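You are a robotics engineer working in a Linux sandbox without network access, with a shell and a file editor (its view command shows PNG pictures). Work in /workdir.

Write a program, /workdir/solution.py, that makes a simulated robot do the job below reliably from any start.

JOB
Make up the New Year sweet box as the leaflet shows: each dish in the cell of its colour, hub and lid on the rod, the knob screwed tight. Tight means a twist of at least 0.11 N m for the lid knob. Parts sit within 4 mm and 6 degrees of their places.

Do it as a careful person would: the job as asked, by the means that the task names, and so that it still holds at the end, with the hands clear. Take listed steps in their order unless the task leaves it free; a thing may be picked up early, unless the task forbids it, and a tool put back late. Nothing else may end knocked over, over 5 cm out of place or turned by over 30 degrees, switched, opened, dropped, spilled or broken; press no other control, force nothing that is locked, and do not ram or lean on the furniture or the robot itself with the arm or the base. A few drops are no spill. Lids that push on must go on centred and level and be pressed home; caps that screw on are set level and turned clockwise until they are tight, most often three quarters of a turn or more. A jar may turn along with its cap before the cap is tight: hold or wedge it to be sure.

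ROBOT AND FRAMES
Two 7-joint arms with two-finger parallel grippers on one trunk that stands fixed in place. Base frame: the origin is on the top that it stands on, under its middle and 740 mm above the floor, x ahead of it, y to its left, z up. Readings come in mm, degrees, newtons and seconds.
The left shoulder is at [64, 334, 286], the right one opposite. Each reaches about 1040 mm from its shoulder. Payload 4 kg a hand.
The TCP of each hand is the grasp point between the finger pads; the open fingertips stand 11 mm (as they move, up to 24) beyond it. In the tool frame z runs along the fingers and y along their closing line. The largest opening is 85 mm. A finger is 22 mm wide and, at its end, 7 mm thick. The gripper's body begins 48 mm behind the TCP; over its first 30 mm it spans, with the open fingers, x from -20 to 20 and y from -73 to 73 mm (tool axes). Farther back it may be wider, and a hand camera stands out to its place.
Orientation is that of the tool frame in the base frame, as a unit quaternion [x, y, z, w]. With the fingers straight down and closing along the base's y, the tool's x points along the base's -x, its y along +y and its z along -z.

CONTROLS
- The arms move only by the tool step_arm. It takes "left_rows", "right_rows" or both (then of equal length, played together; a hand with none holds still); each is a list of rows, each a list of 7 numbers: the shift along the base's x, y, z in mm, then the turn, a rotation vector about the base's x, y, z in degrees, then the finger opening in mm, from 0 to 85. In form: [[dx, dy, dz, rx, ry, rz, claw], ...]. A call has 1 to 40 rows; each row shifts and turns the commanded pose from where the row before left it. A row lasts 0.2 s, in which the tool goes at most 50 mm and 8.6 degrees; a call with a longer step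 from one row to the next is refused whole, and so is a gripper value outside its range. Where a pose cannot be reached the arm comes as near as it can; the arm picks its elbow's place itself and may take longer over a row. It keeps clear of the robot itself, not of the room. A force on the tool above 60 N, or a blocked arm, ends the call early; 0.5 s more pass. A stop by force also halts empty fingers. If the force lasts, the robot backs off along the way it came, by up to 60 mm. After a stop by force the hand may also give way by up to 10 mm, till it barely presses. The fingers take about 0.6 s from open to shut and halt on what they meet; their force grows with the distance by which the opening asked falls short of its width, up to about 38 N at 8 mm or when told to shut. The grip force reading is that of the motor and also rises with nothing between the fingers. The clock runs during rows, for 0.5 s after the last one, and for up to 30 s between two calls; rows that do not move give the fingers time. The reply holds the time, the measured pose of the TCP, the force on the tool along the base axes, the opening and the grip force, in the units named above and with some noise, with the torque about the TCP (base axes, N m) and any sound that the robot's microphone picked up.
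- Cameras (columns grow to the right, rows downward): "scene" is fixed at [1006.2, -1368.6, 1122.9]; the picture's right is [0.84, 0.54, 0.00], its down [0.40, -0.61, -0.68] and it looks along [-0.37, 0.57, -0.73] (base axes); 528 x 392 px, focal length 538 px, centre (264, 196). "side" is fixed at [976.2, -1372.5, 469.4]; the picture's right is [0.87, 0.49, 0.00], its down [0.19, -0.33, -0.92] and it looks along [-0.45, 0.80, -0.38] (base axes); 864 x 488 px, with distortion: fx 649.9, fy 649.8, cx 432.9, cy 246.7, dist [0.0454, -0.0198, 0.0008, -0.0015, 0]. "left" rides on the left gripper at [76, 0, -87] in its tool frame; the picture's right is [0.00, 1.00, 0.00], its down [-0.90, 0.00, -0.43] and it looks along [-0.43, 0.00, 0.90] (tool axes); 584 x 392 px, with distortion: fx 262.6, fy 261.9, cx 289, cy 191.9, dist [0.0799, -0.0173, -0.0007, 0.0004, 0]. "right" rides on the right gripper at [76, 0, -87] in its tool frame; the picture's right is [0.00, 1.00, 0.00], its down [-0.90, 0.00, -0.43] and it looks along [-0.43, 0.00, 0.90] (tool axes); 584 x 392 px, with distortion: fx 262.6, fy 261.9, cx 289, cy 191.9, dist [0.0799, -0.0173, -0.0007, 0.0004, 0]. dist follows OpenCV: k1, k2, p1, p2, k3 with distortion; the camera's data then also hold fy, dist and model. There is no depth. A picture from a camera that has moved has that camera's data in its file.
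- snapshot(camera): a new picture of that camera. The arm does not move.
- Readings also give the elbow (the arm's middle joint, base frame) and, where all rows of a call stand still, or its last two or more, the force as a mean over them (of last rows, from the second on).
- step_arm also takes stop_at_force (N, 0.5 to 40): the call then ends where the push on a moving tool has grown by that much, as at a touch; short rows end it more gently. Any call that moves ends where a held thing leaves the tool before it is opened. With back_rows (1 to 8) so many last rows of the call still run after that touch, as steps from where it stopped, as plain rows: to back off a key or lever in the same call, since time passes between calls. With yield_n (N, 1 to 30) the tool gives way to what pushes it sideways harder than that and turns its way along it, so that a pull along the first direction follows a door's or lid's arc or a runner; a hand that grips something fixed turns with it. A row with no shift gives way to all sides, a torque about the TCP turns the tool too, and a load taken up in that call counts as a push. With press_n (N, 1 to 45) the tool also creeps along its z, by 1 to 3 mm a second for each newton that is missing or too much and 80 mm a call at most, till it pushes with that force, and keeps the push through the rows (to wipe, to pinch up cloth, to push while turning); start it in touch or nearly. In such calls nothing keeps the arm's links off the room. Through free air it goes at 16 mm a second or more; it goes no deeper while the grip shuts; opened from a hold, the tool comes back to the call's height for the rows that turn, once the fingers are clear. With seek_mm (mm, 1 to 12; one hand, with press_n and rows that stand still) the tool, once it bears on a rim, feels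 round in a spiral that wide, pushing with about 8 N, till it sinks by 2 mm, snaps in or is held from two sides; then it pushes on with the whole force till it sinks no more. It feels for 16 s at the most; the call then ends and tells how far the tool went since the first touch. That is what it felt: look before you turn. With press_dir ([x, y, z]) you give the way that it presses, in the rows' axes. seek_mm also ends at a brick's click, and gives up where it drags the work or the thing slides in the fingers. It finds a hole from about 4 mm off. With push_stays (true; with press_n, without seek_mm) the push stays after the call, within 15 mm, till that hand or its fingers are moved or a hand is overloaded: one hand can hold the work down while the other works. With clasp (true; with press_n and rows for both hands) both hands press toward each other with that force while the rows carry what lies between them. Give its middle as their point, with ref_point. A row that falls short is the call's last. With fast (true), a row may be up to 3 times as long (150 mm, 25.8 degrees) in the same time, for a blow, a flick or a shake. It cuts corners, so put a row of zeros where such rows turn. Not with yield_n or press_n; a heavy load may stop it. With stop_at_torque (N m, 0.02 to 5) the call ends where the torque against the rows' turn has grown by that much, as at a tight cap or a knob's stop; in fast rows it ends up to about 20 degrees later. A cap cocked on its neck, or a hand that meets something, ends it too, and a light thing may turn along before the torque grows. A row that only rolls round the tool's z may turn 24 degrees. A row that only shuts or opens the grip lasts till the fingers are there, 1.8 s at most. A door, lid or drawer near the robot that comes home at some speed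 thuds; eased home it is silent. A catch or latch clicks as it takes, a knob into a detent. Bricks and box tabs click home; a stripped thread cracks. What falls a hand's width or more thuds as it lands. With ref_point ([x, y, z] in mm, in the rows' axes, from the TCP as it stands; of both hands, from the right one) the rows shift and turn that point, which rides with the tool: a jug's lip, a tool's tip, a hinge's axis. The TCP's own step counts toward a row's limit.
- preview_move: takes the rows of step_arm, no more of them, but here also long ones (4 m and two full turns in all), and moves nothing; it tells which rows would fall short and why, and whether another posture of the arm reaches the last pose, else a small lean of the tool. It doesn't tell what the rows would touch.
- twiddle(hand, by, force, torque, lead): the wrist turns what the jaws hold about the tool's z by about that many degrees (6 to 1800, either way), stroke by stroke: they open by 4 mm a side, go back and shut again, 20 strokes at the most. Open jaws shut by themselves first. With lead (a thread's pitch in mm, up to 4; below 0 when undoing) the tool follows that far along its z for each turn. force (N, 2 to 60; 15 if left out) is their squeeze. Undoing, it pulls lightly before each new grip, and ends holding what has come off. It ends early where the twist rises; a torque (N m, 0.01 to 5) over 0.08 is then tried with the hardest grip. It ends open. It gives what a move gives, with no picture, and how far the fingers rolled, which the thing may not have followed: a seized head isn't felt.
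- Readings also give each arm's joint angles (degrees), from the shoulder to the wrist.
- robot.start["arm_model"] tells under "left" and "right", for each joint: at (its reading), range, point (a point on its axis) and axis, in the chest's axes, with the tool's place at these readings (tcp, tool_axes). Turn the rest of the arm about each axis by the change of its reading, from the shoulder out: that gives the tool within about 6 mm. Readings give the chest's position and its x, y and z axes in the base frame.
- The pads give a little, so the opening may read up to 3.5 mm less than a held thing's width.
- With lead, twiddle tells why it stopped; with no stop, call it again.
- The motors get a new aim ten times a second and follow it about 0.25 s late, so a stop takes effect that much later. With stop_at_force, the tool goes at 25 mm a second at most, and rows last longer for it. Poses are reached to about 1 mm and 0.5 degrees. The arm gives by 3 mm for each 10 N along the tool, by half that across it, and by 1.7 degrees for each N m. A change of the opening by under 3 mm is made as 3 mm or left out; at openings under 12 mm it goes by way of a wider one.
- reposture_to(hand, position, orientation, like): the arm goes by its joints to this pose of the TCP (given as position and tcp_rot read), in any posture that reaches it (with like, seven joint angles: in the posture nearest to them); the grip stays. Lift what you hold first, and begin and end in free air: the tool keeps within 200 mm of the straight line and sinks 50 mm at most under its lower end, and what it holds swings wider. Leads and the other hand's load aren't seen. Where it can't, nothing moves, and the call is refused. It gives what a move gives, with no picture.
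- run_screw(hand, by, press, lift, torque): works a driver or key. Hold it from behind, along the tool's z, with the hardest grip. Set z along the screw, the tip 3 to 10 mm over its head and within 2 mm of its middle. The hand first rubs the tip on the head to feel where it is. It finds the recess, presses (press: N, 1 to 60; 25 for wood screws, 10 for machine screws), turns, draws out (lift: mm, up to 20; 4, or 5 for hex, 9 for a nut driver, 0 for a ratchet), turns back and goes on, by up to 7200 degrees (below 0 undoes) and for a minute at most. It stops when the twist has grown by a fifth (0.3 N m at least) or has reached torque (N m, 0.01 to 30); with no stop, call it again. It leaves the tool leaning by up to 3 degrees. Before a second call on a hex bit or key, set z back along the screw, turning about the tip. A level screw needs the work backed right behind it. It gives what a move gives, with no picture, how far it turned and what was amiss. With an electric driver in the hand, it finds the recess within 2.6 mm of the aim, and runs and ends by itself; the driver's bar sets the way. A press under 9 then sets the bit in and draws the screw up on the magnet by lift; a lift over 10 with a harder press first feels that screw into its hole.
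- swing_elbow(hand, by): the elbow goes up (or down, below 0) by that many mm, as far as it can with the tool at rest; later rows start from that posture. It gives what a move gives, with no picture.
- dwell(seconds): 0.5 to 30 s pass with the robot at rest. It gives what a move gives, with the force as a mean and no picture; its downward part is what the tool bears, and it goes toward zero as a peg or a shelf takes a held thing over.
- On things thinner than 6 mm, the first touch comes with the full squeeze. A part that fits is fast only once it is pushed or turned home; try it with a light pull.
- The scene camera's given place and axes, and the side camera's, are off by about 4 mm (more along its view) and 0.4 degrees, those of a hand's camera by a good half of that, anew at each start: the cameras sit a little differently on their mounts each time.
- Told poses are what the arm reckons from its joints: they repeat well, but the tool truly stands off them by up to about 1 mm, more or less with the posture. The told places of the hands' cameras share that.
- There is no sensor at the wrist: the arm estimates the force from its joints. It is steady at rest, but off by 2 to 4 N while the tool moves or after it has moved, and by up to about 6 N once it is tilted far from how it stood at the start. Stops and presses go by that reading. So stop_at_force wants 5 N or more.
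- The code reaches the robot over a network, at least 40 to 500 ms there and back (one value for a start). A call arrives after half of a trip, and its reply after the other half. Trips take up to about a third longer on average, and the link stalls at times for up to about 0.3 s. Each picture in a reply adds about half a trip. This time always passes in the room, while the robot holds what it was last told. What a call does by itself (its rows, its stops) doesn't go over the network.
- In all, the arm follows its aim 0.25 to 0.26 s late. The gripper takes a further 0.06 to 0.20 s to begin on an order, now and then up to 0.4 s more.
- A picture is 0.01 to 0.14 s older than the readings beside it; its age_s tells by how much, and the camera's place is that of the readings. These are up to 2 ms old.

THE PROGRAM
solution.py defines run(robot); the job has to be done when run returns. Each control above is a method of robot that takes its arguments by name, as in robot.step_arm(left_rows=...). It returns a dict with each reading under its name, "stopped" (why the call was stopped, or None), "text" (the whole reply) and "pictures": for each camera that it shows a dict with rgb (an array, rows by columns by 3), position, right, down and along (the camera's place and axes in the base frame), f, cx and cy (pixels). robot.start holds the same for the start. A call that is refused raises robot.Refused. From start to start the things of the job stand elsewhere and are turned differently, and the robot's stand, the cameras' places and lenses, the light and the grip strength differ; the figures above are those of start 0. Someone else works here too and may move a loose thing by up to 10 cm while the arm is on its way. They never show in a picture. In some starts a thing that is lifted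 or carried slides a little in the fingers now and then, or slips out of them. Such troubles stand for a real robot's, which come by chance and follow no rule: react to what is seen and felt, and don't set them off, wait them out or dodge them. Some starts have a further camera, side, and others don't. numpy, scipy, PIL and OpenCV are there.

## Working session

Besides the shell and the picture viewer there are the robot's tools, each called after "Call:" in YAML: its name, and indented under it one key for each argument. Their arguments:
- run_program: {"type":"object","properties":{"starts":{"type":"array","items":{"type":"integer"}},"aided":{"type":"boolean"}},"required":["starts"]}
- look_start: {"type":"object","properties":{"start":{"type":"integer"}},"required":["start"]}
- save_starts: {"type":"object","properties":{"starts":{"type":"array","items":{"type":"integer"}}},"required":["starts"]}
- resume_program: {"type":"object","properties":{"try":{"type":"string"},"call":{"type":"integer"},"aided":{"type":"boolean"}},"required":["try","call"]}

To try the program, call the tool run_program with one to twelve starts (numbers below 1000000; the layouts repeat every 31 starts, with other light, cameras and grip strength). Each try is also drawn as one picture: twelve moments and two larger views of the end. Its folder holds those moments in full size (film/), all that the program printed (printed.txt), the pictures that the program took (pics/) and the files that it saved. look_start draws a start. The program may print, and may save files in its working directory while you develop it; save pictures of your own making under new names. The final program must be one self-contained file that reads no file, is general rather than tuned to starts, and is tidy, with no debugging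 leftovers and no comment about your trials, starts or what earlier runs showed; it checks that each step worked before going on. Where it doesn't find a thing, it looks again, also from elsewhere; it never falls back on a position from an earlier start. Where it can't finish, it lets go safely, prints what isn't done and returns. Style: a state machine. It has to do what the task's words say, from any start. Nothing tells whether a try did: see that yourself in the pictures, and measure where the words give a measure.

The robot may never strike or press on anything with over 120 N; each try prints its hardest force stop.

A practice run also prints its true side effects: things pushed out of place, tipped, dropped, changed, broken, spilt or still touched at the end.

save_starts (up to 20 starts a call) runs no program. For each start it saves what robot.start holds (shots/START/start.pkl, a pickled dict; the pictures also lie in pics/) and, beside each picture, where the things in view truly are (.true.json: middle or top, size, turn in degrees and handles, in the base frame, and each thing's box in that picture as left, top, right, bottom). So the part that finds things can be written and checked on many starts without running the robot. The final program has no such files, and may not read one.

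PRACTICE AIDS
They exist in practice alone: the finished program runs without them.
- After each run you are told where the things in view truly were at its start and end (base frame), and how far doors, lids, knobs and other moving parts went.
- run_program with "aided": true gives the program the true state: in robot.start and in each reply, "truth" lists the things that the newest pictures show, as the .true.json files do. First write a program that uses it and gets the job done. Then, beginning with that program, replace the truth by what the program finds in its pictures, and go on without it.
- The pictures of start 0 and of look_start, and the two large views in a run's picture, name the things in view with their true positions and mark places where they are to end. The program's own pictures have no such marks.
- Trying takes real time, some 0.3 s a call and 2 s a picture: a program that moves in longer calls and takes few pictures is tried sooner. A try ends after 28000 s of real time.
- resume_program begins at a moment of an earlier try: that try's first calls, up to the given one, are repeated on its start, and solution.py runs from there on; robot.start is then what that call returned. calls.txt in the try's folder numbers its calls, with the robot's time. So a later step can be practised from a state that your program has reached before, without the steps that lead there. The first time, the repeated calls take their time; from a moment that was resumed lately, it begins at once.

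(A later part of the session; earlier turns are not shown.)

View /workdir/v/a.png

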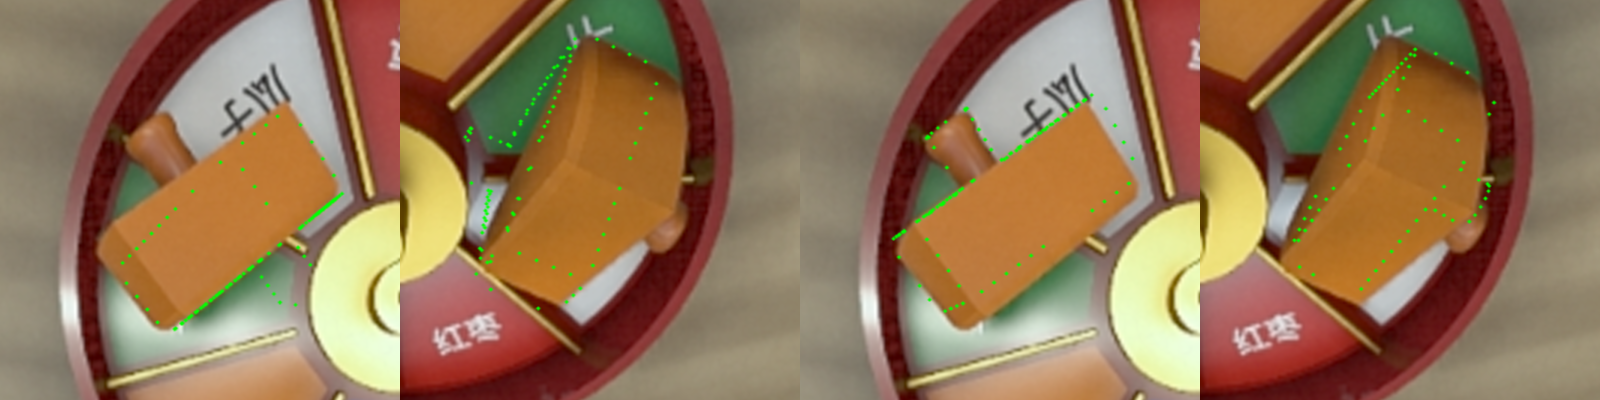

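```bash
cd /workdir; ls; wc -l src/*; cat src/1_geometry.py src/2_shapes.py
```

```text
__pycache__
build.sh
cam6.npy
core.py
dev.py
devrun.py
drift.py
ds.py
e1.py
e2.py
e3.py
e4.py
e5.py
e6.py
e7.py
ed.py
fallback_015.py
g1.py
g2.py
g3.py
g4.py
geo.py
mont.py
ov.py
pics
pk.py
replay.py
runs
shots
solution.py
src
start0
t1.py
t2.py
t3.py
t4.py
t5.py
t6.py
tab.py
teval.py
tints.py
tplot.py
tr1.py
tr2.py
tr3.py
v
   97 src/1_geometry.py
  213 src/2_shapes.py
  305 src/3_vision.py
  205 src/4_arm.py
  192 src/5_planning.py
  632 src/6_job.py
 1644 total
"""Makes up the New Year sweet box: hub, eight dishes, lid and knob, in the leaflet's order.

Every part is found by matching a model of its edges to the pictures, taken by its stem, measured
again in the hand, set down by touch and checked from above. Lengths are mm, angles degrees, and a
pose is a 4 x 4 matrix in the base frame.
"""
from copy import copy
from dataclasses import dataclass
from enum import Enum, auto

import cv2
import numpy as np
from scipy.linalg import block_diag
from scipy.ndimage import maximum_filter
from scipy.optimize import least_squares, linear_sum_assignment
from scipy.spatial.transform import Rotation

UP = np.array([0.0, 0.0, 1.0])


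# ---------------------------------------------------------------------------------------- geometry

def pose_of(position=(0, 0, 0), turn=(0, 0, 0)):
    """A pose from a position and a rotation vector or matrix."""
    turn = np.array(turn, float)
    pose = np.eye(4)
    pose[:3, :3] = turn if turn.ndim == 2 else cv2.Rodrigues(np.radians(turn))[0]
    pose[:3, 3] = position
    return pose


def upright(position, yaw=0.0):
    return pose_of(position, (0, 0, yaw))


def inverse(pose):
    return pose_of(-pose[:3, :3].T @ pose[:3, 3], pose[:3, :3].T)


def carry_points(pose, points):
    return np.asarray(points, float) @ pose[:3, :3].T + pose[:3, 3]


def shifted(pose, shift):
    return pose_of(shift) @ pose


def nudged(pose, step, pivot):
    """The pose turned about a pivot and shifted; step is (shift, rotation vector) in base axes."""
    return pose_of(pivot + step[:3], step[3:]) @ shifted(pose, -pivot)


def turn_between(first, second):
    return Rotation.from_matrix(second[:3, :3] @ first[:3, :3].T).as_rotvec(degrees=True)


def distance(first, second):
    return float(np.linalg.norm(first[:3, 3] - second[:3, 3]))


def apart(first, second):
    """The distance between two poses as seen from above."""
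    return float(np.linalg.norm(first[:2, 3] - second[:2, 3]))


def excess(value, limit, scale):
    """A cost that is nothing up to the limit and grows with the square beyond it."""
    return max(0.0, (value - limit) / scale) ** 2


def angle_between(first, second):
    return float(np.degrees(np.arccos(np.clip(first @ second, -1, 1))))


def tilt_of(pose):
    return angle_between(pose[:3, 2], UP)


def bearing(vector):
    return float(np.degrees(np.arctan2(vector[1], vector[0])))


def heading(angle):
    return np.array([np.cos(np.radians(angle)), np.sin(np.radians(angle)), 0.0])


def wrapped(angle):
    return (angle + 180) % 360 - 180


def with_axis(pose, axis):
    """The pose turned the shortest way so that its z runs along the axis."""
    hinge = np.cross(pose[:3, 2], axis)
    turn = hinge / max(np.linalg.norm(hinge), 1e-9) * angle_between(pose[:3, 2], axis)
    return nudged(pose, np.r_[0, 0, 0, turn], pose[:3, 3])


# ------------------------------------------------------------------------------------------ shapes
# An edge is a row of six numbers: a point and the direction in which the edge runs there.

def arc_edges(radius, z, count, span=360.0, centre_x=0.0):
    angles = np.radians(span * ((np.arange(count) + 0.5) / count - 0.5))
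    cos, sin, zero = np.cos(angles), np.sin(angles), np.zeros(count)
    return np.c_[centre_x + radius * cos, radius * sin, zero + z, -sin, cos, zero]


def line_edges(start, end, count):
    start, run = np.array(start, float), np.subtract(end, start)
    shares = (np.arange(count)[:, None] + 1) / (count + 1)
    return np.c_[start + shares * run, np.tile(run / np.linalg.norm(run), (count, 1))]


def carry_edges(pose, edges):
    return np.c_[carry_points(pose, edges[:, :3]), edges[:, 3:] @ pose[:3, :3].T]


def turned_edges(edges, yaw):
    return carry_edges(upright((0, 0, 0), yaw), edges)


def wedge(inner, outer, inset, z, apex_x=0.0, count=13):
    """Edges and corners (anticlockwise) of an eighth of a ring whose sides are set in."""
    half = np.radians(22.5)
    nose = (inner - inset / np.sin(half)) * np.tan(half)
    span = half - np.arcsin(inset / outer)
    back = np.linspace(-span, span, 7)
    corners = np.vstack([[inner, nose], [inner, -nose], outer * np.c_[np.cos(back), np.sin(back)]])
    corners[:, 0] += apex_x
    sides = [line_edges([*corners[i], z], [*corners[j], z], n)
             for i, j, n in ((0, 1, count // 3), (1, 2, count), (0, -1, count))]
    return np.vstack(sides + [arc_edges(outer, z, count, 1.9 * np.degrees(span), apex_x)]), corners


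def prism(corners, bottom, top):
    """A convex upright solid as rows of (outward normal, offset)."""
    run = np.roll(corners, -1, axis=0) - corners
    normals = np.c_[run[:, 1], -run[:, 0]] / np.linalg.norm(run, axis=1)[:, None]
    walls = np.c_[normals, np.zeros(len(run)), (normals * corners).sum(1)]
    return np.vstack([walls, [0, 0, 1, top], [0, 0, -1, -bottom]])


@dataclass(frozen=True)
class Stem:
    """The round piece by which a part is held, and the height that the fingertips keep above."""
    radius: float
    bottom: float
    top: float
    keep_above: float


@dataclass(frozen=True, eq=False)
class Shape:
    """A thing's model; its origin is the foot of its stem's axis."""
    edges: np.ndarray
    plan: np.ndarray            # the edges by which it is told from straight above, all at one height
    radius: float
    height: float
    deck: float = 0.0           # the height of its body, above which only the stem rises
    symmetry: float = 0.0       # the turn after which it looks the same; 0 for a round thing
    rings: tuple = ()           # solids of revolution: inner radius, outer radius, bottom, top
    prisms: tuple = ()
    dome: tuple = ()            # half an ellipsoid: radius, bottom, top
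    paint: np.ndarray = None    # points that show its colour while it stands upright
    flank: np.ndarray = None    # those that do when it has tipped over
    stem: Stem = None

    @property
    def middle(self):
        return 0.8 * self.deck * UP

    def coloured(self, pose):
        """The points, in the base frame, by which its colour is told at this pose."""
        return carry_points(pose, (self.paint if tilt_of(pose) < 55 else self.flank)[:, :3])

    def outline(self, eye):
        """All edges that an eye in the shape's own frame could see, with those of round faces."""
        edges = [self.edges]
        away = np.hypot(eye[0], eye[1])
        for inner, radius, bottom, top in self.rings:
            if inner == 0 and away > 1.5 * radius:
                for side in (-1, 1):
                    x, y, _ = radius * heading(bearing(eye) + side * np.degrees(np.arccos(radius / away)))
                    edges.append(line_edges((x, y, bottom), (x, y, top), 4))
        if self.dome:
            radius, bottom, top = self.dome
            axes = np.array([radius, radius, top - bottom])
            sight = (eye - bottom * UP) / axes
            across = heading(bearing(sight) + 90)
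            over = np.cross(sight, across) / np.linalg.norm(sight)
            angles = np.linspace(0.1, np.pi - 0.1, 16)[:, None]
            points = sight / (sight @ sight) + across * np.cos(angles) + over * np.sin(angles)
            runs = (over * np.cos(angles) - across * np.sin(angles)) * axes
            edges.append(np.c_[points * axes + bottom * UP, runs / np.linalg.norm(runs, axis=1)[:, None]])
        return np.vstack(edges)

    def hides(self, points, eye, skin=0.3):
        """Which points the shape hides from the eye, all in its own frame."""
        hidden = np.zeros(len(points), bool)
        rays = eye - points + 1e-9
        for inner, outer, bottom, top in self.rings:
            cuts = (np.array([[bottom + skin], [top - skin]]) - points[:, 2]) / rays[:, 2]
            enter, leave = cuts.min(0).clip(0, 1), cuts.max(0).clip(0, 1)
            nearest = -(points[:, :2] * rays[:, :2]).sum(1) / (rays[:, :2] ** 2).sum(1)
            near, first, last = (np.hypot(*(points[:, :2] + share[:, None] * rays[:, :2]).T)
                                 for share in (nearest.clip(enter, leave), enter, leave))
            hidden |= (leave > enter) & (near < outer - skin) & (np.maximum(first, last) > inner + skin)
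        for faces in self.prisms:
            slopes = rays @ faces[:, :3].T
            cuts = (faces[:, 3] - skin - points @ faces[:, :3].T) / slopes
            enter = np.where(slopes < 0, cuts, 0).max(1).clip(0, 1)
            hidden |= enter < np.where(slopes > 0, cuts, 1).min(1).clip(0, 1)
        if self.dome:
            radius, bottom, top = self.dome
            starts, runs = np.array([points - bottom * UP, rays]) / (radius, radius, top - bottom)
            shares = (-(starts * runs).sum(1) / (runs ** 2).sum(1)).clip(0, 1)
            hidden |= (shares > 0) & (np.linalg.norm(starts + shares[:, None] * runs, axis=1) < 0.98)
        return hidden

    def columns(self, pose):
        """Upright cylinders that enclose it, as rows of x, y, radius and top."""
        lean = np.sin(np.radians(min(tilt_of(pose), 90)))
        rows = []
        for radius, z in ((self.radius, self.deck), (self.stem.radius, self.height)):
            x, y, top = carry_points(pose, z * UP)
            rows.append((x, y, radius, top + radius * lean))
        return rows


@dataclass(frozen=True, eq=False)
class Assembly:
    """Several shapes that are matched as one; members are (shape, pose in the assembly's frame) pairs."""
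    members: list
    deck: float

    def outline(self, eye):
        return np.vstack([carry_edges(pose, shape.outline(carry_points(inverse(pose), eye))) for shape, pose in self.members])

    def hides(self, points, eye):
        frames = [(shape, inverse(pose)) for shape, pose in self.members]
        return np.any([shape.hides(carry_points(local, points), carry_points(local, eye)) for shape, local in frames], axis=0)


CELL_RADIUS = 66.8      # from the rod to the stem of a dish in its cell
TRAY_FLOOR, TRAY_RIM, ROD_TOP = 6.0, 34.0, 84.0


def make_dish():
    rim, corners = wedge(31.8, 100, 1.9, 29, -CELL_RADIUS)
    middle = wedge(32.9, 98.9, 3.0, 29, -CELL_RADIUS)[0]
    edges = [rim, wedge(34, 97.8, 4.1, 29, -CELL_RADIUS)[0], wedge(31.8, 100, 1.9, 3, -CELL_RADIUS)[0],
             arc_edges(7.7, 46.4, 16)]
    edges += [line_edges((*corners[i], 3), (*corners[i], 29), 4) for i in (0, 1, 2, -1)]
    paint = [middle, arc_edges(2, 46.6, 12), arc_edges(4.5, 46.6, 24)]
    flank = [wedge(31.8, 100, 1.9, 16, -CELL_RADIUS)[0], arc_edges(12, 0, 24)]
    return Shape(np.vstack(edges), middle, 46, 47, 29, 360, rings=((0, 7.4, 30, 46.4),), prisms=(prism(corners, 3, 29),),
                 paint=np.vstack(paint), flank=np.vstack(flank), stem=Stem(7.7, 29.5, 46.5, 31.5))


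def make_hub():
    top = arc_edges(28.6, 28, 40)
    edges = [top, arc_edges(28.6, 0, 40), arc_edges(10.7, 28, 16), arc_edges(10.7, 49.4, 20)]
    edges += [arc_edges(3.6, z, 10) for z in (0, 49.4)]
    paint = [arc_edges(16, 28, 16), arc_edges(24, 28, 24), arc_edges(7, 49.4, 12)]
    flank = [arc_edges(28.6, 14, 36), arc_edges(16, 0, 24)]
    return Shape(np.vstack(edges), top, 29, 49, 28, rings=((0, 28.6, 0, 28), (0, 10.7, 28, 49.4)),
                 paint=np.vstack(paint), flank=np.vstack(flank), stem=Stem(11, 28, 49, 30.5))


def make_lid():
    edges = [arc_edges(radius, z, 48) for radius in (101.8, 106.8) for z in (0, 4.9)]
    edges += [arc_edges(15.7, 22.2, 24), arc_edges(15.7, 39.7, 24), arc_edges(3.5, 39.7, 12)]
    paint = np.vstack([arc_edges(104.3, 4.9, 30), arc_edges(10, 39.7, 15)])
    return Shape(np.vstack(edges), arc_edges(104.3, 3, 90), 107, 40, 22,
                 rings=((101.8, 106.8, 0, 4.9), (0, 15.7, 22.2, 39.7)),
                 paint=paint, flank=paint, stem=Stem(15.5, 22, 40, 24.5))


def make_knob():
    edges = [arc_edges(8.5, 0.3, 18), arc_edges(8.5, 6.8, 10), arc_edges(14.6, 6.8, 28), arc_edges(14.6, 16, 18)]
    paint = [arc_edges(9, 21.2, 12), arc_edges(15.1, 11, 16)]
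    flank = [arc_edges(15.1, 11, 24), arc_edges(11.5, 6.8, 16)]
    return Shape(np.vstack(edges), arc_edges(15, 12, 24), 15, 22, 16, rings=((0, 8.5, 0.3, 6.8), (0, 14.6, 6.8, 16)),
                 dome=(15, 13, 22.8), paint=np.vstack(paint), flank=np.vstack(flank), stem=Stem(14.8, 7, 16, 3.5))


def make_tray():
    patch = wedge(35, 99, 4.5, 6.3, count=7)[0]
    bead = [turned_edges(line_edges((38, side, 15.7), (100, side, 15.7), 6), 22.5) for side in (-1, 1)]
    wall = carry_points(upright((0, 0, 0), 22.5), [(36, -1, 0), (102, -1, 0), (102, 1, 0), (36, 1, 0)])
    yaws = range(0, 360, 45)
    edges = [turned_edges(np.vstack([patch] + bead), yaw) for yaw in yaws]
    edges += [arc_edges(107, 33.8, 72), arc_edges(101.9, 33.8, 72)]
    walls = tuple(prism(carry_points(upright((0, 0, 0), yaw), wall)[:, :2], 0, 15.7) for yaw in yaws)
    return Shape(np.vstack(edges), np.vstack([turned_edges(patch, yaw) for yaw in yaws]), 107, ROD_TOP,
                 TRAY_RIM, 45, rings=((101.9, 107, 0, 33.8),), prisms=walls, stem=Stem(3, TRAY_FLOOR, ROD_TOP, 0))


MAT_HALF, MAT_TOP = np.array([400.0, 165.0]), 8.0


def make_mat():
    corners = [(x * MAT_HALF[0], y * MAT_HALF[1], 0) for x, y in ((-1, -1), (1, -1), (1, 1), (-1, 1))]
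    edges = np.vstack([line_edges(corners[i - 1], corners[i], 90 if i % 2 else 50) for i in range(4)])
    return Shape(edges, edges, float(np.hypot(*MAT_HALF)), 0, symmetry=180)


DISH, HUB, LID, KNOB, TRAY, MAT = make_dish(), make_hub(), make_lid(), make_knob(), make_tray(), make_mat()
CELL_PAINT = np.vstack([arc_edges(radius, 0.3, 7, 26, -CELL_RADIUS) for radius in (50, 56, 90, 94)])
```

```bash
cd /workdir; cat src/3_vision.py
```

```text
# ------------------------------------------------------------------------------------------ vision

def fingertip(gap):
    """How far the fingertips stand beyond the TCP at this opening."""
    return min(24.0, np.sqrt(57.1 ** 2 - (gap / 2 - 4.9) ** 2) - 32)


class Picture:
    """One picture with its camera; for a hand's camera also the tool's pose and opening."""

    def __init__(self, shot, tool=None, gap=85.0, mount=np.eye(4)):
        self.rgb = np.asarray(shot["rgb"], np.float32)
        self.smooth = cv2.GaussianBlur(self.rgb, (0, 0), 0.6)
        axes = Rotation.from_matrix(np.c_[shot["right"], shot["down"], shot["along"]])
        self.told = pose_of(shot["position"], axes.as_matrix())
        self.focal = np.array([shot["f"], shot.get("fy", shot["f"])])
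        self.centre = np.array([shot["cx"], shot["cy"]]) - 0.5
        self.lens = np.array(shot.get("dist", np.zeros(5)), float)
        self.tool, self.gap = tool, gap
        self.set_mount(mount)

    def set_mount(self, mount):
        """Takes the camera's true pose to be the told one times mount, and masks the fingers."""
        self.pose = self.told @ mount
        self.eye, self.from_base = self.pose[:3, 3], inverse(self.pose)
        self.free = np.zeros(self.rgb.shape[:2], np.uint8)
        self.free[3:-3, 3:-3] = 1
        if self.tool is None:
            return
        tip, pad = fingertip(self.gap), self.gap / 2
        finger = [(12, pad - 1.5, tip + 2), (12, pad + 9.5, tip + 2), (13, pad - 1.5, tip - 42), (13, pad + 20, tip - 42)]
        link = [(15, pad - 1.5, tip - 38), (17, pad + 32, tip - 48), (19, pad - 1.5, -62), (19, 75, -62)]
        palm = [(30, 0, -58), (30, 50, -58), (30, 0, -75), (30, 50, -75)]
        for section in (finger, link, palm):
            for side in (-1, 1):
                corners = [(front * x, side * y, z) for x, y, z in section for front in (-1, 1)]
                pixels = self.pixels(carry_points(self.tool, corners)).round().astype(np.int32)
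                cv2.fillConvexPoly(self.free, cv2.convexHull(pixels), 0)

    def lens_pixels(self, local):
        x, y = (local[:, :2] / np.maximum(local[:, 2:], 1)).clip(-20, 20).T
        k1, k2, p1, p2, k3 = self.lens
        square = np.minimum(x * x + y * y, 2.5)
        bulge = 1 + square * (k1 + square * (k2 + square * k3))
        bent = np.c_[x * bulge + 2 * p1 * x * y + p2 * (square + 2 * x * x),
                     y * bulge + 2 * p2 * x * y + p1 * (square + 2 * y * y)]
        return self.centre + self.focal * bent

    def pixels(self, points):
        return self.lens_pixels(carry_points(self.from_base, points))

    def shows(self, pixels):
        columns, rows = pixels.round().astype(int).T
        height, width = self.free.shape
        return self.free[rows.clip(0, height - 1), columns.clip(0, width - 1)] > 0

    def sample(self, pixels):
        return cv2.remap(self.smooth, pixels.astype(np.float32), None, cv2.INTER_LINEAR, borderMode=cv2.BORDER_REPLICATE)

    def unhidden(self, points, bodies):
        """Which points are in view, given the (shape, pose) pairs that may stand before them."""
        seen = self.shows(self.pixels(points))
        for shape, pose in bodies:
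            local = inverse(pose)
            seen &= ~shape.hides(carry_points(local, points), carry_points(local, self.eye))
        return seen

    def edges_of(self, shape, pose, others=()):
        """The shape's edges that are in view, in the shape's frame."""
        edges = shape.outline(carry_points(inverse(pose), self.eye))
        return edges[self.unhidden(carry_points(pose, edges[:, :3]), [(shape, pose), *others])]

    def without(self, bodies):
        """A copy in which the edges of these bodies are masked, so that nothing else is matched to them."""
        rest = copy(self)
        rest.free = self.free.copy()
        for shape, pose in bodies:
            edges = carry_edges(pose, self.edges_of(shape, pose, bodies))
            ends = np.stack([self.pixels(edges[:, :3] + way * edges[:, 3:]) for way in (-4.5, 4.5)], axis=1)
            cv2.polylines(rest.free, list((16 * ends).round().astype(np.int32)), False, 0, 2, shift=4)
        return rest

    def colours(self, points, bodies):
        seen = points[self.unhidden(points, bodies)]
        return self.sample(self.pixels(seen)[None])[0] if len(seen) else np.zeros((0, 3))

    def edge_offsets(self, pixels, normals, spread):
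        """For each pixel the way along its normal to the likeliest edge, and that edge's weight."""
        steps = np.arange(-np.ceil(2.5 * spread) - 1.5, np.ceil(2.5 * spread) + 1.6, 0.5)
        lines = pixels[:, None] + steps[None, :, None] * normals[:, None]
        sideways = 1.2 * normals[:, None, ::-1] * (1, -1)
        profile = (self.sample(lines - sideways) + self.sample(lines) + self.sample(lines + sideways)) / 3
        slope = np.linalg.norm(profile[:, 2:] - profile[:, :-2], axis=2)
        before, here, after = slope[:, :-2], slope[:, 1:-1], slope[:, 2:]
        contrast = here / (profile[:, 2:-2].max(2) + 40)
        strength = contrast ** 2 / (contrast ** 2 + 0.03 ** 2) * ((here > before) & (here >= after))
        best = (strength * contrast ** 0.25 * np.exp(-0.5 * (steps[2:-2] / spread) ** 2)).argmax(1)
        at = np.arange(len(pixels)), best
        fine = 0.25 * (before[at] - after[at]) / np.minimum(before[at] - 2 * here[at] + after[at], -1e-3)
        return steps[2:-2][best] + fine.clip(-0.5, 0.5), strength[at]


@dataclass
class Match:
    """A fitted pose, the share of its edges in view that the pictures bear out, and their number."""
    pose: np.ndarray
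    quality: float
    count: int
    merit: float

    @property
    def evidence(self):
        """How many more of its edges are borne out than would be by chance."""
        return (self.merit - 0.3) * self.count


def edge_equations(picture, edges, pose, pivot, spread):
    """Offsets and weights of the edges in a picture, and how a step of the pose changes the offsets."""
    points = carry_points(pose, edges[:, :3])
    local = carry_points(picture.from_base, points)
    pixels = picture.lens_pixels(local)
    runs = picture.pixels(points + 0.1 * edges[:, 3:] @ pose[:3, :3].T) - pixels
    normals = runs[:, ::-1] * (-1, 1) / np.maximum(np.linalg.norm(runs, axis=1), 1e-9)[:, None]
    offsets, weights = picture.edge_offsets(pixels, normals, spread)
    slopes = np.c_[normals, -(normals * local[:, :2]).sum(1) / local[:, 2]] * picture.focal[0] / local[:, 2:]
    slopes = slopes @ picture.pose[:3, :3].T
    return offsets, weights, np.c_[slopes, np.radians(np.cross(points - pivot, slopes))]


def leeway(shift, turn, frame=np.eye(4)):
    """How far a pose may lie from the expected one: six steps along and about the frame's axes."""
    axes = frame[:3, :3]
    return block_diag(axes * shift, axes * turn)


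def refine(pictures, shape, start, expected, freedom, others=(), spreads=(4, 3, 2, 1.5, 1, 0.8, 0.8)):
    """Draws a pose onto the pictures' edges; the leeway ties it to the expected one."""
    pose, middle = start, shape.deck * UP
    tie = np.linalg.inv(freedom @ freedom.T)
    for index, spread in enumerate((*spreads, 0.8)):
        if index % 3 == 0 or index == len(spreads):
            views = [(picture, picture.edges_of(shape, pose, others)) for picture in pictures]
            views = [view for view in views if len(view[1])]
            if not views:
                return Match(start, 0.0, 0, 0.0)
        pivot = carry_points(pose, middle)
        parts = [edge_equations(picture, edges, pose, pivot, spread) for picture, edges in views]
        offsets, weights, slopes = (np.concatenate(column) for column in zip(*parts))
        strayed = np.r_[pivot - carry_points(expected, middle), turn_between(expected, pose)]
        if index < len(spreads):
            trust = weights / (1 + (offsets / (0.6 * spread)) ** 2) / spread ** 2
            step = np.linalg.solve(slopes.T @ (slopes * trust[:, None]) + tie, slopes.T @ (trust * offsets) - tie @ strayed)
            pose = nudged(pose, step, pivot)
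    support = float((weights * np.exp(-0.5 * (offsets / 0.6) ** 2)).sum())
    merit = (support - 0.25 * float(strayed @ tie @ strayed)) / (len(offsets) + 12)
    return Match(pose, support / len(offsets), len(offsets), merit)


def fit(pictures, shape, guesses, freedom, others=(), tries=12):
    """The best match from the guessed poses and from starts scattered round them."""
    scatter = np.random.default_rng(0)
    best, tied_to = max(((refine(pictures, shape, guess, guess, freedom, others), guess) for guess in guesses),
                        key=lambda pair: pair[0].merit)
    for index in range(tries):
        origin, share = (best.pose, 0.4) if index % 2 else (tied_to, 0.8)
        start = nudged(origin, share * freedom @ scatter.normal(size=6), carry_points(origin, shape.deck * UP))
        spreads = (2, 1.5, 1.5, 1, 0.8, 0.8) if index % 2 else (4, 3, 2, 1.5, 1, 0.8, 0.8)
        match = refine(pictures, shape, start, tied_to, freedom, others, spreads)
        if match.merit > best.merit:
            best = match
    return best


def calibrate(pictures, trays):
    """The camera's mount and the tray's pose that make the tray's poses in several pictures agree."""
    marks = arc_edges(80, 15, 6)[:, :3]
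    seen = [carry_points(picture.from_base @ tray, marks) for picture, tray in zip(pictures, trays)]
    first = upright((*trays[0][:2, 3], MAT_TOP), bearing(trays[0][:3, 0]))

    def unpack(values):
        return pose_of(values[:3], values[3:6]), nudged(first, values[6:], first[:3, 3])

    def misses(values):
        mount, tray = unpack(values)
        gaps = [carry_points(picture.told @ mount, points) - carry_points(tray, marks)
                for picture, points in zip(pictures, seen)]
        return np.r_[np.ravel(gaps) / 0.5, values / (4, 4, 4, 0.3, 0.3, 0.3, 50, 50, 0.3, 0.05, 0.05, 10)]

    solution = least_squares(misses, np.zeros(12), loss="soft_l1")
    return *unpack(solution.x), 0.5 * float(np.sqrt(np.mean(solution.fun[:-12] ** 2)))


def tints_of(rgb, white):
    """For each pixel, hue and saturation as one vector."""
    hue, saturation, _ = cv2.split(cv2.cvtColor((rgb / white).astype(np.float32), cv2.COLOR_RGB2HSV))
    return saturation[..., None] * np.dstack([np.cos(np.radians(hue)), np.sin(np.radians(hue))])


def tint_of(colours, white):
    """The tint of the more saturated half of the colours, as glare pales."""
    tints = tints_of(colours[None], white)[0]
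    saturations = np.linalg.norm(tints, axis=1)
    return np.median(tints[saturations >= np.median(saturations)], axis=0)


def unlikeness(tint, seen):
    """How far seen tints lie from a thing's own. Being paler counts for less, as glare does that."""
    saturation = np.linalg.norm(tint)
    way = tint / max(saturation, 1e-9)
    paling = np.clip(saturation - seen @ way, 0, saturation)
    return np.linalg.norm(seen + 0.6 * np.multiply.outer(paling, way) - tint, axis=-1)


def agreement(field, edges, grain):
    """For each place of an edge field, how well it agrees with these flat edges laid round that place."""
    reach = int(abs(edges[:, :2]).max() / grain) + 1
    columns, rows = (edges[:, :2] / grain + reach).round().astype(int).T
    stencil = np.zeros((2 * reach + 1, 2 * reach + 1, 2), np.float32)
    np.add.at(stencil, (rows, columns), np.c_[edges[:, 4] ** 2 - edges[:, 3] ** 2, -2 * edges[:, 3] * edges[:, 4]])
    return sum(cv2.filter2D(field[..., i], -1, stencil[..., i], borderType=cv2.BORDER_CONSTANT) for i in (0, 1)) / len(edges)


class PlanView:
    """A picture laid flat onto a level square of the room."""

    def __init__(self, picture, centre, half, z, grain):
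        ticks = np.arange(-half, half + grain, grain)
        x, y = np.meshgrid(centre[0] + ticks, centre[1] + ticks)
        self.points, self.grain = np.dstack([x, y, np.full_like(x, z)]), grain
        pixels = picture.pixels(self.points.reshape(-1, 3))
        self.valid = cv2.erode(picture.shows(pixels).reshape(x.shape).astype(np.uint8), None).astype(np.float32)
        self.rgb = picture.sample(pixels.reshape(*x.shape, 2))

    def edge_field(self):
        """Each place's edge as the cosine and sine of twice its direction, scaled by its clearness."""
        rgb = cv2.GaussianBlur(self.rgb, (0, 0), 0.6)
        along_x, along_y = (cv2.Sobel(rgb, cv2.CV_32F, *order) / 8 for order in ((1, 0), (0, 1)))
        field = np.dstack([(along_x ** 2 - along_y ** 2).sum(2), 2 * (along_x * along_y).sum(2)])
        field = cv2.GaussianBlur(field / (rgb.max(2)[..., None] + 40) ** 2, (0, 0), 0.8)
        return field * (self.valid / (np.linalg.norm(field, axis=2) + 0.025 ** 2))[..., None]

    def peaks(self, scores, spacing, least, most):
        tops = (scores == maximum_filter(scores, 2 * int(spacing / self.grain) + 1)) & (scores > least)
        return sorted(zip(*np.nonzero(tops)), key=lambda at: -scores[at])[:most]

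    def likenesses(self, shape, least, most, more_views=()):
        """Upright poses, best first, at which the shape's plan meets edges, each with its score."""
        views = [self, *more_views]
        field = sum(view.edge_field() for view in views) / sum(view.valid for view in views).clip(1)[..., None]
        scores, yaws = np.full(self.valid.shape, -1.0), np.zeros(self.valid.shape)
        for yaw in np.arange(0, shape.symmetry or 1, min(7.5, np.degrees(3 * self.grain / shape.radius))):
            score = agreement(field, turned_edges(shape.plan, yaw), self.grain)
            yaws[score > scores] = yaw
            scores = np.maximum(scores, score)
        return [(upright(self.points[at] - shape.plan[0, 2] * UP, yaws[at]), float(scores[at]))
                for at in self.peaks(scores, min(shape.radius, 50) / 2, least, most)]

    def colour_wheels(self, most):
        """Places, best first, round which a disc of the tray's size holds many strong hues."""
        hue, saturation, value = cv2.split(cv2.cvtColor(self.rgb, cv2.COLOR_RGB2HSV))
        strong = (saturation > 0.3) * (value > 25) * self.valid
        size = 2 * int(95 / self.grain) + 1
        disc = cv2.getStructuringElement(cv2.MORPH_ELLIPSE, (size, size)).astype(np.float32)
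        scores = 0
        for middle in range(0, 360, 20):
            share = cv2.filter2D(strong * (1 - abs(wrapped(hue - middle)) / 20).clip(0), -1, disc / disc.sum())
            scores = scores + np.sqrt(share.clip(0, 0.08))
        return [self.points[at] for at in self.peaks(cv2.GaussianBlur(scores, (0, 0), 10 / self.grain), 80, 1.0, most)]


def attitudes(shape):
    """Turns that cover all the ways in which a thing may lie after a fall; a wide, flat one does not tip far."""
    step = min(18.0, 750 / shape.radius)
    for tilt in np.arange(0, 181 if shape.radius < 2 * shape.height else 36, step):
        for way in np.linspace(0, 360, max(1, round(360 * np.sin(np.radians(tilt)) / step)), endpoint=False):
            for spin in np.arange(0, shape.symmetry or 1, step):
                yield pose_of(turn=tilt * heading(way)) @ upright((0, 0, 0), spin)


def poses_anyhow(picture, shape, tint, white, centre, most):
    """Poses, best first, at which a thing that lies anyhow round a point meets edges of its own colour."""
    views = [PlanView(picture, centre, 100 + shape.radius, z, 3) for z in (20, 42, 64, 86)]
    likeness = np.exp(-(unlikeness(tint, tints_of(np.vstack([view.rgb for view in views]), white)) / 0.22) ** 2)
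    field = np.vstack([view.edge_field() for view in views]) * (0.2 + 0.8 * cv2.dilate(likeness, None))[..., None]
    places = np.vstack([view.points for view in views])
    sight, options = centre - picture.eye, []
    for attitude in attitudes(shape):
        pose = pose_of(centre) @ attitude @ pose_of(-shape.middle)
        eye = carry_points(inverse(pose), picture.eye)
        edges = shape.outline(eye)
        edges = carry_edges(pose, edges[~shape.hides(edges[:, :3], eye)])
        rays = edges[:, :3] - picture.eye
        runs = edges[:, 3:] - rays * edges[:, 5:] / rays[:, 2:]
        flat = np.c_[rays * sight[2] / rays[:, 2:] - sight, runs / np.linalg.norm(runs, axis=1).clip(0.7)[:, None]]
        scores = agreement(field.astype(np.float32), flat, 3)
        options.append((scores.max(), pose, places.reshape(-1, 3)[scores.argmax()]))
    poses = []
    for _, pose, place in sorted(options, key=lambda option: -option[0]):
        swing = Rotation.align_vectors(place - picture.eye, sight)[0].as_rotvec(degrees=True)
        pose = nudged(pose, np.r_[place - centre, swing], centre)
        if not any(distance(pose, other) < 12 and angle_between(pose[:3, 2], other[:3, 2]) < 18 for other in poses):
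            poses.append(pose)
        if len(poses) == most:
            break
    return poses
```

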